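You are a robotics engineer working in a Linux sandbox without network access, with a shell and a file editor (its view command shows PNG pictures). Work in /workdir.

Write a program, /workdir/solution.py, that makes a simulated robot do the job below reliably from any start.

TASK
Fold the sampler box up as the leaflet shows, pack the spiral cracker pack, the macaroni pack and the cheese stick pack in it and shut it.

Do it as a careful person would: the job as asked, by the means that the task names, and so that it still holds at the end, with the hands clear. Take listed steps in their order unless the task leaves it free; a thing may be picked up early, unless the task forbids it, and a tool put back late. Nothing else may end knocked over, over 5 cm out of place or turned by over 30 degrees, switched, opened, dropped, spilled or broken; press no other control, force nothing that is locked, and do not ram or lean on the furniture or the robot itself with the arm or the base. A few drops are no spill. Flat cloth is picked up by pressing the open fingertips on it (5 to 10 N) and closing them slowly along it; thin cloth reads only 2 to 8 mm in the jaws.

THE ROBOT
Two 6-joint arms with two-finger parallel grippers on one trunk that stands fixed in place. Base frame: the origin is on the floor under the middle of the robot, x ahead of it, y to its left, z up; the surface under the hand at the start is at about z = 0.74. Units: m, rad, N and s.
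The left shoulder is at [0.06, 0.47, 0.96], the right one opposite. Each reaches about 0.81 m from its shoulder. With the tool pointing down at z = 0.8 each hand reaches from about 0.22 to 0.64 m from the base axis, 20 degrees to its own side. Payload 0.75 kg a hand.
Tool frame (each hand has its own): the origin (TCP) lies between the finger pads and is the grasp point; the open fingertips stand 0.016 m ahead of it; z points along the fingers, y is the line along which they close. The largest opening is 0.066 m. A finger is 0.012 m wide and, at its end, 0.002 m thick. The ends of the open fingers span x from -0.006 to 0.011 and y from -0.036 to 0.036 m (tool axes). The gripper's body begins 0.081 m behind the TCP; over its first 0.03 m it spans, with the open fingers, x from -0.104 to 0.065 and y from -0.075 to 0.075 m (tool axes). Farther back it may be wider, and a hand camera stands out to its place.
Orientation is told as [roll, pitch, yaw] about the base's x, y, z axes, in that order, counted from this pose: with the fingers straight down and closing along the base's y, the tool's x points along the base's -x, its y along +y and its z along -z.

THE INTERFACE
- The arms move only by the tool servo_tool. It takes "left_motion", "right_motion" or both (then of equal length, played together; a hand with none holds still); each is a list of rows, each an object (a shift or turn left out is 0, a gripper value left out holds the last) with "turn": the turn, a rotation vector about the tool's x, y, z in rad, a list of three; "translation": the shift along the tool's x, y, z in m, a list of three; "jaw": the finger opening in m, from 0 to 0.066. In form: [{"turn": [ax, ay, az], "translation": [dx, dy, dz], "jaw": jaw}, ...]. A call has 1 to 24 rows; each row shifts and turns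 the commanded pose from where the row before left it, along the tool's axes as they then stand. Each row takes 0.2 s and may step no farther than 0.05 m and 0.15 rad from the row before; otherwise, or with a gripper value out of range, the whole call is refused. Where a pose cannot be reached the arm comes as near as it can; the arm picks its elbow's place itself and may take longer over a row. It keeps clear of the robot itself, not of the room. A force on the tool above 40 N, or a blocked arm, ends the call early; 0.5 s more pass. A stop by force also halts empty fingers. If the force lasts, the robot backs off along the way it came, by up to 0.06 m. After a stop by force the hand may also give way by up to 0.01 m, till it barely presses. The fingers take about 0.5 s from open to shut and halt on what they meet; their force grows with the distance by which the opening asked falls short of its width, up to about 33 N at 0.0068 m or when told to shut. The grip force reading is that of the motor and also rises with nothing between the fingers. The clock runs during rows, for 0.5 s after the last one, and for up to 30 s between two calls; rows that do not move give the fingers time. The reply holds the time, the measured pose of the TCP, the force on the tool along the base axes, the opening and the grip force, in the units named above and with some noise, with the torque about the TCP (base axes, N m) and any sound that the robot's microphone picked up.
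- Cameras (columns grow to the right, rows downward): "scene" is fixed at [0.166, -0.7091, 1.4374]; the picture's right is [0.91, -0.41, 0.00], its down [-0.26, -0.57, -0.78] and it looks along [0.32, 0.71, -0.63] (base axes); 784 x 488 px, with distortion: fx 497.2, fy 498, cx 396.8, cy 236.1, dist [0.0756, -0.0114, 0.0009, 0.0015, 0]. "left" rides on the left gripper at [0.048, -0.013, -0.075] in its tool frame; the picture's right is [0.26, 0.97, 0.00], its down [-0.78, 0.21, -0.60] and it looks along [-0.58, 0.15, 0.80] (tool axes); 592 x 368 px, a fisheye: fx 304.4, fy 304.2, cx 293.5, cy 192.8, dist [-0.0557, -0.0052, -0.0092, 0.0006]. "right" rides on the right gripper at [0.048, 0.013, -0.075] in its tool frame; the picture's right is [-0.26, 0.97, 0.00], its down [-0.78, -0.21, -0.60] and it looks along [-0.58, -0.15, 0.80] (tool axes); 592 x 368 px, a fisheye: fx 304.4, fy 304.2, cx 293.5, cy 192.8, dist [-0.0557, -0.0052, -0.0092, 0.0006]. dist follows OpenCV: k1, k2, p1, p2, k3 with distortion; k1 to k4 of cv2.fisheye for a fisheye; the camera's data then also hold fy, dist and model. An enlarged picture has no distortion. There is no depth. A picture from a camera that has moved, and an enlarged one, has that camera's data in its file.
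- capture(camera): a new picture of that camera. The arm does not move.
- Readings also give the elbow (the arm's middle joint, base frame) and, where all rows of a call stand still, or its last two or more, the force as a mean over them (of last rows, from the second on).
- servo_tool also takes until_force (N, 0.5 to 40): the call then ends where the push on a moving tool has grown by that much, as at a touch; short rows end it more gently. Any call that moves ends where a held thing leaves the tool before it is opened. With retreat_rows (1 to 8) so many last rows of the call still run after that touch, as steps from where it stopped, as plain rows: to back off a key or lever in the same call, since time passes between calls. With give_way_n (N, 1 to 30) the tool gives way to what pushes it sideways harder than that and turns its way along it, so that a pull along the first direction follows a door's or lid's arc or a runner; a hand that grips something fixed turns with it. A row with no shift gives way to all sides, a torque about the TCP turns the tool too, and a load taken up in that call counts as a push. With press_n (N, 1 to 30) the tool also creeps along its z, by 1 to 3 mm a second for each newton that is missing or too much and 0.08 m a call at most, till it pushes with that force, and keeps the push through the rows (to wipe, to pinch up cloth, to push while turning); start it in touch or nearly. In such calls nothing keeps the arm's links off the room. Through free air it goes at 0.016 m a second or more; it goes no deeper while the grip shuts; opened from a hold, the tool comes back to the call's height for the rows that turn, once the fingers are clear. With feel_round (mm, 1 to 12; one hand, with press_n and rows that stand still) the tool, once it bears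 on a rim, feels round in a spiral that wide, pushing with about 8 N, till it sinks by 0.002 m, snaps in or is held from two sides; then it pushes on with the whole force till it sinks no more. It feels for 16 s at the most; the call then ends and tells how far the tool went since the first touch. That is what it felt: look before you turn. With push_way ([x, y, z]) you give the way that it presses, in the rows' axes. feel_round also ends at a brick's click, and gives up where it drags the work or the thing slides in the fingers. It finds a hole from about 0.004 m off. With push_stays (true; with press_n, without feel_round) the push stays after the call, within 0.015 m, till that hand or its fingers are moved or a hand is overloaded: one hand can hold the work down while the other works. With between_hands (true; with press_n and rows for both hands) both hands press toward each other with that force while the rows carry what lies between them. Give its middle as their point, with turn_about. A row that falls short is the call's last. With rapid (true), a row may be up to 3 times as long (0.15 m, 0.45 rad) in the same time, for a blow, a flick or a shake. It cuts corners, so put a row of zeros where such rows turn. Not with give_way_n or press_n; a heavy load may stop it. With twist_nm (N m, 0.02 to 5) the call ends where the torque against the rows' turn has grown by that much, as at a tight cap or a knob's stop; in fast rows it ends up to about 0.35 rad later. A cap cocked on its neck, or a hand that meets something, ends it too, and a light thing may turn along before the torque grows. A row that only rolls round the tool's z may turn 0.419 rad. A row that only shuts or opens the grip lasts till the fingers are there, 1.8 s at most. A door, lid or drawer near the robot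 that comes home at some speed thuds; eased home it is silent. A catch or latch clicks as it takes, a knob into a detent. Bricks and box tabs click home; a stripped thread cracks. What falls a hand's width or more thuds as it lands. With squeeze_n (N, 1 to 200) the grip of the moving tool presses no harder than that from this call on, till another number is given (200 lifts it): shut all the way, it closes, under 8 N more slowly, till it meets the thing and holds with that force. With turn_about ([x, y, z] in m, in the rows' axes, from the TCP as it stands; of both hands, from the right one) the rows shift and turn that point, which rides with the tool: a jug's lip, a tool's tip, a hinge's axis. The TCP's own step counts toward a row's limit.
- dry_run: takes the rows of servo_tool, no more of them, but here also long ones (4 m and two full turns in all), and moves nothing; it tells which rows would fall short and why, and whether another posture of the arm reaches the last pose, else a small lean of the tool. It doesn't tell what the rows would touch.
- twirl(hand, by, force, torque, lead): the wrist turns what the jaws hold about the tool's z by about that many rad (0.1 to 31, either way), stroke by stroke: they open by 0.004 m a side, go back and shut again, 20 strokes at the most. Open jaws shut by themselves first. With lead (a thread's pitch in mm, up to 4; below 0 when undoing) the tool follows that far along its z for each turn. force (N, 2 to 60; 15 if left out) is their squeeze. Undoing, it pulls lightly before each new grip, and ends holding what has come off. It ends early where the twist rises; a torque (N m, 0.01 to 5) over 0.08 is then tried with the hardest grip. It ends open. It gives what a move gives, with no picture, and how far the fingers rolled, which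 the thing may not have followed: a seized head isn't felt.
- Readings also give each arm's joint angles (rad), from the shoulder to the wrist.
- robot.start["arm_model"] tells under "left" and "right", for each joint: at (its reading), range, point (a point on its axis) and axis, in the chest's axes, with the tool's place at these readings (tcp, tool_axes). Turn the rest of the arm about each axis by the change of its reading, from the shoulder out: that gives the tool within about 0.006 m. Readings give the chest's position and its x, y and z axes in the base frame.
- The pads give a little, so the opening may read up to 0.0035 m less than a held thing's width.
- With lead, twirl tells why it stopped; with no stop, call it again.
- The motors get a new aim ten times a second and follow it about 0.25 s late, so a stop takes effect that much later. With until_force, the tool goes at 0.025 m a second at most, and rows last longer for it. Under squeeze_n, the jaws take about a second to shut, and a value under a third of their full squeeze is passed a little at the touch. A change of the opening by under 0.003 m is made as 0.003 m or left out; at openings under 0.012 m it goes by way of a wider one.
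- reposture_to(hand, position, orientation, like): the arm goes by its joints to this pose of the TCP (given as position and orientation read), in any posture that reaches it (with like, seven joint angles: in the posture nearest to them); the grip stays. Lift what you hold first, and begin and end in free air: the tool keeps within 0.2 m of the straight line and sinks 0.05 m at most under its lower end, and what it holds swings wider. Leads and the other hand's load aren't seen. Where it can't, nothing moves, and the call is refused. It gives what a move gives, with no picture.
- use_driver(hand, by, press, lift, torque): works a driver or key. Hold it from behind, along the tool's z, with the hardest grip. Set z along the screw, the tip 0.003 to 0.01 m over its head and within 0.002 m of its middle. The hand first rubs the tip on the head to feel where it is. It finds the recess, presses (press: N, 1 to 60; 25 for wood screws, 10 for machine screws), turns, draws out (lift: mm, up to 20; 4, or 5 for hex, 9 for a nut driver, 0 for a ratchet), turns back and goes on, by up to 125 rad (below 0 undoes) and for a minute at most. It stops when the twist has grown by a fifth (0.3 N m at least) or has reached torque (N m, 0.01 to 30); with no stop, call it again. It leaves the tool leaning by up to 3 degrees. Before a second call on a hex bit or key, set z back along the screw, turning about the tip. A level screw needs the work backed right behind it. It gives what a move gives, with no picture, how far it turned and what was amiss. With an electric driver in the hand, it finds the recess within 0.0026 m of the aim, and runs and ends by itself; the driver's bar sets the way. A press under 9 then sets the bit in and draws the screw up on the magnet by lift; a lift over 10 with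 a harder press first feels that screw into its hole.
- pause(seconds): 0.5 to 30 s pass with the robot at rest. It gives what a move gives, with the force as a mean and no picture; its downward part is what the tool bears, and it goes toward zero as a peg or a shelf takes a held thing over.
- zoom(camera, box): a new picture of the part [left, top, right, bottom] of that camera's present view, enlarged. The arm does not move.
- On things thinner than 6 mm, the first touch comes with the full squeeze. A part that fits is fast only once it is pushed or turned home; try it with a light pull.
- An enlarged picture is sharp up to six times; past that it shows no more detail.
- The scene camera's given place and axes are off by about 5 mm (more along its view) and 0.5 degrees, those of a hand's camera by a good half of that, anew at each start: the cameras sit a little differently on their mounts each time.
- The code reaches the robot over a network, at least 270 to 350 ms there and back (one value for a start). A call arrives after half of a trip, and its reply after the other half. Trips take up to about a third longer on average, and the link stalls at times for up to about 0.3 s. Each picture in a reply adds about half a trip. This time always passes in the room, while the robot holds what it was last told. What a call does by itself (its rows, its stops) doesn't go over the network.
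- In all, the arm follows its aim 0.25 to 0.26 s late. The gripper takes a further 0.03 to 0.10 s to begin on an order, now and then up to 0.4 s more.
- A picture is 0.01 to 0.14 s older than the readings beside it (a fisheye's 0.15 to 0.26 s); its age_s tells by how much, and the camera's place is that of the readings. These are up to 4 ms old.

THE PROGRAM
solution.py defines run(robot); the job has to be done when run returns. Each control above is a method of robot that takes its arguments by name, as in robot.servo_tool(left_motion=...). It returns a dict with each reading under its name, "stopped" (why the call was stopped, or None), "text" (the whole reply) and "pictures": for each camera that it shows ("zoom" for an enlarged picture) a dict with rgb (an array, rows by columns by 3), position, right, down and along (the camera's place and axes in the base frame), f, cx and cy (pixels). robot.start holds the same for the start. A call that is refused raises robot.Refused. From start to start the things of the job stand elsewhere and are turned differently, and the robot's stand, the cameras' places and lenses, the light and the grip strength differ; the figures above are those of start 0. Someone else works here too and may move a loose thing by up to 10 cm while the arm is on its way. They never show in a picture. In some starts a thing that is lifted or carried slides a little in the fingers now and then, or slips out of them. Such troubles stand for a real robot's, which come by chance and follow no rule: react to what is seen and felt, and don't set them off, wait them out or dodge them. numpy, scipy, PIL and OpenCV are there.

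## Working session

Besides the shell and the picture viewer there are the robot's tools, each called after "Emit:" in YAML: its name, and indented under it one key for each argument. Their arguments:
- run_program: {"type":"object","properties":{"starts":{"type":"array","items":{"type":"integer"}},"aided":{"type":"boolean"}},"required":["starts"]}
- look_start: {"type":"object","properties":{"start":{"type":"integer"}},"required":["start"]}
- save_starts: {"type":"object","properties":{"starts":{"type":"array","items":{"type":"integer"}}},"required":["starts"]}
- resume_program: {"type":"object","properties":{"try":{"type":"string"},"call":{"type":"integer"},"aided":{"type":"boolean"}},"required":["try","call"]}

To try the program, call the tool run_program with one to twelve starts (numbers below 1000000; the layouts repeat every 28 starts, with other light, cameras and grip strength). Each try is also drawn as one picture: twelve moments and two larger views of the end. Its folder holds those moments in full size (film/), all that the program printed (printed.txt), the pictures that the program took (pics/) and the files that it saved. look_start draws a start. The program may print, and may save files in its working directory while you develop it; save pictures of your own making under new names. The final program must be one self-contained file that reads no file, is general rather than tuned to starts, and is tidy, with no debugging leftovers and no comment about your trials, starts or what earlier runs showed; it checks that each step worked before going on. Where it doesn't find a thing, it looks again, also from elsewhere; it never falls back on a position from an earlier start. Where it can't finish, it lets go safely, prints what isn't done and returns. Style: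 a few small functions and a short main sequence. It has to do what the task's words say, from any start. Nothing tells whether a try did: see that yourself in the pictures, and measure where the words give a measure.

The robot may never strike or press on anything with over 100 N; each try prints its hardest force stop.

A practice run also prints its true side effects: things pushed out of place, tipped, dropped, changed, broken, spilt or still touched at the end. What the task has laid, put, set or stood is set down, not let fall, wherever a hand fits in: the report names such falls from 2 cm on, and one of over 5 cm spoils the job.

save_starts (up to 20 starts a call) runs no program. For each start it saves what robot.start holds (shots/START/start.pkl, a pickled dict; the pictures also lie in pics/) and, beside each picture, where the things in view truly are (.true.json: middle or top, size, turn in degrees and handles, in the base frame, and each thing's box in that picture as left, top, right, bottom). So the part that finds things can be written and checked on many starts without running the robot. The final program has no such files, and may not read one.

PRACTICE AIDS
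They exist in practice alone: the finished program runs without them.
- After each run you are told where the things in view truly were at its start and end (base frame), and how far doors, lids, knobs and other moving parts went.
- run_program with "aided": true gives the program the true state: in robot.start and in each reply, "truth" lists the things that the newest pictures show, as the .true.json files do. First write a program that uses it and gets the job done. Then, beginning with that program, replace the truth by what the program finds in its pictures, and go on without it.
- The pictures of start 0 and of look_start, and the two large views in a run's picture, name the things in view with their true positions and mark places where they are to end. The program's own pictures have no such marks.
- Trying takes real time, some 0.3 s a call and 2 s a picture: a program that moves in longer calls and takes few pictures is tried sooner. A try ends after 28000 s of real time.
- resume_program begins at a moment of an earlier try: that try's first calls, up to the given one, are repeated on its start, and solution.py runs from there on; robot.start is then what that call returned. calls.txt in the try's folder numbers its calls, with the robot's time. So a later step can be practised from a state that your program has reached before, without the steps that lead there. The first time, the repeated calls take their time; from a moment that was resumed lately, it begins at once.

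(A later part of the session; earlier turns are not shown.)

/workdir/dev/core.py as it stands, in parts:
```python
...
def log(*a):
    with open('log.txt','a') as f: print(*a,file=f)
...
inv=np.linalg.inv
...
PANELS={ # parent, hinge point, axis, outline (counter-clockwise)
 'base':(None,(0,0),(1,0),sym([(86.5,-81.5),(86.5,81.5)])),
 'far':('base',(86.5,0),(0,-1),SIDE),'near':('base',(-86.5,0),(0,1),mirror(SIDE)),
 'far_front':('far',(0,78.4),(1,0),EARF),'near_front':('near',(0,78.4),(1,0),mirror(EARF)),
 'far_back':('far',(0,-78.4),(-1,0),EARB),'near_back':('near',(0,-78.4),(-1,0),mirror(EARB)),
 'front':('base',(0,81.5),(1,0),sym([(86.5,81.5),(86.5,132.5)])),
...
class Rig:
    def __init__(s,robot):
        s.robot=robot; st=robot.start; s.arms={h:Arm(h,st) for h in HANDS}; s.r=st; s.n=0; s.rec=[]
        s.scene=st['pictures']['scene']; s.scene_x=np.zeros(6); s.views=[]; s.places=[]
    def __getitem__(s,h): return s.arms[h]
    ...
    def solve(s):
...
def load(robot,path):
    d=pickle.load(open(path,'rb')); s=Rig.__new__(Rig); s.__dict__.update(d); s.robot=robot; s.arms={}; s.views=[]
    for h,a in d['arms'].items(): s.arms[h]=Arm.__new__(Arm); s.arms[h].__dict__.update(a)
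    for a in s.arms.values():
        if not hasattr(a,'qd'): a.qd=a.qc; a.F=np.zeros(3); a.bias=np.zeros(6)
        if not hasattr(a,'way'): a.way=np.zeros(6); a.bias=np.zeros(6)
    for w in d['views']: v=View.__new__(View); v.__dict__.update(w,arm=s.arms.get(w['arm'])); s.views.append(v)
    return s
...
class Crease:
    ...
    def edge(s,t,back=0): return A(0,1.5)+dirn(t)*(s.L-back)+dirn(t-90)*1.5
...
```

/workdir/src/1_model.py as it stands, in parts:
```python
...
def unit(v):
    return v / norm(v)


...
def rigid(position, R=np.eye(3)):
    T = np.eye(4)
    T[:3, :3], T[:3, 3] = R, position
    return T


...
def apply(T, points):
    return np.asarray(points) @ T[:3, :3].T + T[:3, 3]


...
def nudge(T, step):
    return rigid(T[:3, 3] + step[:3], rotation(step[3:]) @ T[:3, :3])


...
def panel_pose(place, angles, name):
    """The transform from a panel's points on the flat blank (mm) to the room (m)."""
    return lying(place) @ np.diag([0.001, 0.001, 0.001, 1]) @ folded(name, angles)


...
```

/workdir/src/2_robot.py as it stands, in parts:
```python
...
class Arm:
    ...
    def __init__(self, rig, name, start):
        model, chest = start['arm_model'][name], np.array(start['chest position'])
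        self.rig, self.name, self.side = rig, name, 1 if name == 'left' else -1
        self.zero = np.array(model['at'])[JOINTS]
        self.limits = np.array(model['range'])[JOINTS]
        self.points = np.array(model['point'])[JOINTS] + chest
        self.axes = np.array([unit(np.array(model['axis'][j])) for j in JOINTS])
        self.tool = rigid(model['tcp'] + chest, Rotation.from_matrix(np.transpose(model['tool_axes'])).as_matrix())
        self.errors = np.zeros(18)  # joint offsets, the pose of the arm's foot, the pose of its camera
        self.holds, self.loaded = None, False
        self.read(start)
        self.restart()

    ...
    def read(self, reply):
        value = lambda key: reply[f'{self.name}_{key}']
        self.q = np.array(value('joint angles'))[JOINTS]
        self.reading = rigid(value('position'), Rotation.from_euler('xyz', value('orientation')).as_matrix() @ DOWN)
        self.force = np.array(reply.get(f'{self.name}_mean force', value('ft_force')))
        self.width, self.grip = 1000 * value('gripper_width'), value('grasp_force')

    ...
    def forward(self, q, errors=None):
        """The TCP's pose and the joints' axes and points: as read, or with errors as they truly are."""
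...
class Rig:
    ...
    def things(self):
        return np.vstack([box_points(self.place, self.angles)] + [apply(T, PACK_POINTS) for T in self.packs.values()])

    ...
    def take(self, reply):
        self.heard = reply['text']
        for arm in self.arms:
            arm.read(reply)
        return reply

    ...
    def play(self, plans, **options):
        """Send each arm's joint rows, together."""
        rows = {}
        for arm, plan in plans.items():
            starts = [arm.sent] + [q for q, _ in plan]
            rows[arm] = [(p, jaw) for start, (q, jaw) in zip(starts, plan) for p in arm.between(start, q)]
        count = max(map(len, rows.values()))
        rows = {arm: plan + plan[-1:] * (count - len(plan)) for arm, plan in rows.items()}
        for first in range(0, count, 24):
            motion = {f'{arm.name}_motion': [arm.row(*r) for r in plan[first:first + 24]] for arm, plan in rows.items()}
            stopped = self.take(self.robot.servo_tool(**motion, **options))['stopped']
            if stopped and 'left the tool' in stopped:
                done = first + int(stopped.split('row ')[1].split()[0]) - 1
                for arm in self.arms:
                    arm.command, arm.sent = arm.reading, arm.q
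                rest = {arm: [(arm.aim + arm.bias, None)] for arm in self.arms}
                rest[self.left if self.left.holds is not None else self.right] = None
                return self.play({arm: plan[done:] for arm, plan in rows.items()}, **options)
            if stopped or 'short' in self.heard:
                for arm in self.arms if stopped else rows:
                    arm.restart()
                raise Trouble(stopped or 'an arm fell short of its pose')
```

```bash
cd /workdir/src; python3 - <<'E'
s=open('2_robot.py').read()
old=s[s.index("                for arm in self.arms:\n                    arm.command, arm.sent"):s.index("            if stopped or 'short'")]
new='''                rest = {arm: rows[arm][done:] if arm in rows else [(arm.sent, None)] for arm in self.arms}
                for arm in self.arms:
                    arm.command, arm.sent = arm.reading, arm.q
                return self.play(rest, **options)
'''
open('2_robot.py','w').write(s.replace(old,new))
E
cat > 3_vision.py <<'E'
# ---------------------------------------------------------------------------------------------- pictures

CARD = vec(0.27, -0.17)  # the card's chroma less the table's
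ERROR_SPREAD = np.repeat([0.06, 0.004, 0.01, 0.003, 0.002, 0.005], [6, 3, 2, 1, 3, 3])


def chroma(rgb):
    """Log red and blue over green, which shading leaves unchanged."""
    rgb = rgb.astype(np.float32) + 1
    return np.log(rgb[..., [0, 2]] / rgb[..., 1:2])


def table_colour(rgb):
    """The table's chroma and brightness, from a picture that shows both table and card."""
    rgb = cv2.blur(rgb, (5, 5))
    rgb = rgb[(rgb[..., 1] > 70) & (rgb.max(2) < 245)]
    tints = chroma(rgb)
    counts, reds, blues = np.histogram2d(*tints.T, bins=100, range=[[-0.4, 0.6], [-0.8, 0.2]])
    counts = cv2.GaussianBlur(counts, (0, 0), 1.5)
    pairs = counts[:-27, 17:] * np.sqrt(counts[27:, :-17])
    i, j = np.unravel_index(pairs.argmax(), pairs.shape)
    distance = norm(tints - vec(reds[i], blues[j + 17]) - 0.005, axis=1)
    return np.median(np.c_[tints, rgb[:, 1]][distance < max(0.04, distance.min() + 0.01)], 0)


def sample(image, pixels):
    flat = pixels.reshape(-1, 2).astype(np.float32)
    rows = np.resize(flat, (len(flat) // 1000 + 1, 1000, 2))
    return cv2.remap(image, rows, None, cv2.INTER_LINEAR).ravel()[:len(flat)].reshape(pixels.shape[:-1])


class View:
    """A new picture from an arm's camera or, with no arm, from the scene camera."""

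    def __init__(self, rig, arm=None):
        name = arm.name if arm else 'scene'
        self.lens = rig.robot.capture(camera=name)['pictures'][name]
        self.arm, self.rgb = arm, self.lens['rgb']
        self.given = rigid(self.lens['position'], np.transpose([self.lens[k] for k in ('right', 'down', 'along')]))
        if arm:
            self.q, self.mount = arm.q, inv(arm.reading) @ self.given
        self.pose = self.camera(arm.errors if arm else np.zeros(6))
        self.paint(rig.colours[name] if name in rig.colours else table_colour(self.rgb))

    def camera(self, errors):
        if self.arm is None:
            return nudge(self.given, errors)
        return self.arm.forward(self.q, errors)[0] @ nudge(self.mount, errors[12:])

    def paint(self, colour):
        """Work out where the picture shows card, table and other lit things."""
        smooth, green = cv2.blur(self.rgb, (3, 3)), self.rgb[..., 1].astype(np.float32)
        tint, share = chroma(smooth) - colour[:2], CARD / (CARD @ CARD)
        along, across = tint @ share, np.abs(tint @ unit(vec(-CARD[1], CARD[0])))
        self.colour, self.tint, self.bright = colour, tint, smooth[..., 1] / colour[2]
        self.card = ((np.abs(along - 1.15) < 0.5) & (across < 0.1) & (self.bright > 0.25)).astype(np.float32)
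        self.table = ((np.abs(along) < 0.3) & (across < 0.08) & (self.bright > 0.35)).astype(np.float32)
        self.green = cv2.GaussianBlur(green, (0, 0), 0.7)
        self.brown = cv2.GaussianBlur(((chroma(self.rgb) - colour[:2]) @ share * green).astype(np.float32), (0, 0), 0.7)

    def project(self, points, pose=None):
        pose, k = self.pose if pose is None else pose, self.lens['dist']
        x, y, z = np.moveaxis(apply(inv(pose), points), -1, 0)
        r = np.hypot(x, y) + 1e-12
        if self.lens['model'] == 'fisheye':
            angle = np.minimum(np.arctan2(r, z), 1.4)
            scale = angle * np.polyval([k[3], k[2], k[1], k[0], 1], angle ** 2) / r
            x, y = x * scale, y * scale
        else:
            x, y = x / np.maximum(z, r / 2), y / np.maximum(z, r / 2)
            r2 = x * x + y * y
            scale = np.polyval([k[4], k[1], k[0], 1], r2)
            x, y = (x * scale + 2 * k[2] * x * y + k[3] * (r2 + 2 * x * x),
                    y * scale + 2 * k[3] * x * y + k[2] * (r2 + 2 * y * y))
        return np.stack([self.lens['f'] * x + self.lens['cx'], self.lens['fy'] * y + self.lens['cy']], -1)

    def at(self, image, points):
        return sample(image, self.project(points))

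    def shadow(self, place, angles, names):
        """Where the picture would show these panels."""
        mask = np.zeros(self.green.shape, np.uint8)
        for name in names:
            for face in (0, 3):
                pixels = self.project(apply(panel_pose(place, angles, name), RIMS[name][0] + face * Z))
                cv2.fillPoly(mask, [np.round(pixels * 16).astype(np.int32)], 1, shift=4)
        return mask.astype(np.float32)

    def contour(self, place, angles, names):
        """Those points of these panels' rims that have no card behind them, with their tangents and panels."""
        behind, points, tangents, owners = self.shadow(place, angles, PANELS), [], [], []
        for name in names:
            T, (flat, normals, clear) = panel_pose(place, angles, name), RIMS[name]
            face = 3 * (apply(inv(T), self.pose[:3, 3])[2] > 1.5)
            P, N = apply(T, flat + face * Z), normals @ T[:3, :3].T * 1000
            along = np.cross(T[:3, 2] * 1000, N)
            pixels, outward, _ = self.edge_frames(P, along, N)
            size = self.lens['f'] * 0.001 / norm(P - self.pose[:3, 3], axis=1)[:, None]
            free = sum(sample(behind, pixels + outward * (2 + size * d)) for d in (3, 6)) == 0
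            keep = clear & free & (np.abs(pixels - (self.lens['cx'], self.lens['cy'])) < self.green.shape[::-1]).all(1)
            points += list(P[keep])
            tangents += list(np.c_[along, N][keep])
            owners += [name] * keep.sum()
        return np.reshape(points, (-1, 3)), np.reshape(tangents, (-1, 6)), np.array(owners)

    def edge_frames(self, points, tangents, normals):
        """Edge points in the picture, with unit vectors across (outward) and along the edge."""
        pixels = self.project(points)
        along = self.project(points + tangents * 1e-3) - pixels
        along /= norm(along, axis=1)[:, None] + 1e-9
        across = along[:, ::-1] * (1, -1)
        outward = self.project(points + normals * 1e-3) - pixels
        return pixels, across * np.sign((across * outward).sum(1))[:, None], along

    def edges(self, points, directions, reach):
        """Where card ends near each point: the pixels, their outward normals, and which were found."""
        pixels, outward, along = self.edge_frames(points, directions[:, :3], directions[:, 3:])
        offsets = np.arange(-reach - 8, reach + 8.1, 0.5)
        lines = pixels[:, None] + outward[:, None] * offsets[:, None]
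        brown = sum(sample(self.brown, lines + along[:, None] * k) for k in (-1, 0, 1)) / 3
        green = sample(self.green, lines)
        share, i = brown / np.maximum(green, 30), np.arange(16, len(offsets) - 16)
        card = (np.abs(share[:, i - 6] - 1.05) < 0.4) & (np.abs(share[:, i - 12] - 1.05) < 0.4) & (green[:, i - 8] > 35)
        table = (share[:, i + 12] < 0.45) & (np.maximum(green[:, i + 12], green[:, i + 16]) > 0.62 * green[:, i - 8])
        drop = brown[:, i - 2] - brown[:, i + 2]
        score = drop * (card & table) * (1 - 0.3 * np.abs(offsets[i]) / reach)
        n, best = np.arange(len(points)), np.clip(score.argmax(1), 1, len(i) - 2)
        before, peak, after = (drop[n, best + k] for k in (-1, 0, 1))
        offset = offsets[i][best] + 0.5 * np.clip((before - after) / (2 * (before - 2 * peak + after) - 1e-6), -1, 1)
        return pixels + outward * offset[:, None], outward, score[n, best] > 0.2 * green[n, i[best] - 8] + 1


def jacobian(function, x, step=1e-5):
    value = function(x)
    return value, np.column_stack([(function(x + e * step) - value) / step for e in np.eye(len(x))])


def robust_fit(misses, prior, reach):
    """Least squares with outliers: the parameters, the data's information on them, and the misses that are left."""
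    x = np.zeros(len(prior))
    for turn in range(5):
        miss, J = jacobian(misses, x)
        scale = max(0.4, reach / 5 * 0.7 ** turn)
        weight = 1 / (scale + miss ** 2 / scale) ** 2
        information = J.T @ (J * weight[:, None])
        x = x - np.linalg.solve(information + np.diag(prior ** -2), J.T @ (weight * miss) + x / prior ** 2)
    return x, information, misses(x)


E
python3 - <<'E'
import pickle
st=pickle.load(open('/workdir/shots/3/start.pkl','rb'))
for k,v in st['pictures'].items(): print(k,{a:b for a,b in v.items() if a!='rgb'})
print(st.keys())
E
```

```text
scene {'position': array([-0.2135, -1.0709,  2.1474]), 'right': array([ 0.8189, -0.5739,  0.    ]), 'down': array([-0.4291, -0.6122, -0.6641]), 'along': array([ 0.3812,  0.5439, -0.7476]), 'f': 659.1, 'cx': 396.8, 'cy': 236.1, 'fy': 660.2, 'dist': array([ 0.0756, -0.0114,  0.0009,  0.0015,  0.    ]), 'model': 'radial', 'age_s': 0.033}
right {'position': array([ 0.2818, -0.1152,  1.0703]), 'right': array([ 0.2513,  0.9677, -0.0192]), 'down': array([ 0.784 , -0.1919,  0.5903]), 'along': array([ 0.5676, -0.1634, -0.807 ]), 'f': 304.4, 'cx': 293.5, 'cy': 192.8, 'fy': 304.2, 'dist': array([-0.0557, -0.0052, -0.0092,  0.0006]), 'model': 'fisheye', 'age_s': 0.168}
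left {'position': array([0.2689, 0.1463, 1.114 ]), 'right': array([-0.2524,  0.9675,  0.0191]), 'down': array([0.7851, 0.1932, 0.5884]), 'along': array([ 0.5655,  0.1636, -0.8083]), 'f': 304.4, 'cx': 293.5, 'cy': 192.8, 'fy': 304.2, 'dist': array([-0.0557, -0.0052, -0.0092,  0.0006]), 'model': 'fisheye', 'age_s': 0.242}
dict_keys(['stopped', 'text', 'time_s', 'left_position', 'left_orientation', 'left_ft_force', 'left_wrist_torque', 'left_gripper_width', 'left_grasp_force', 'left_joint angles', 'left_elbow', 'right_position', 'right_orientation', 'right_ft_force', 'right_wrist_torque', 'right_gripper_width', 'right_grasp_force', 'right_joint angles', 'right_elbow', 'chest position', 'chest axes', 'pictures', 'arm_model'])
```

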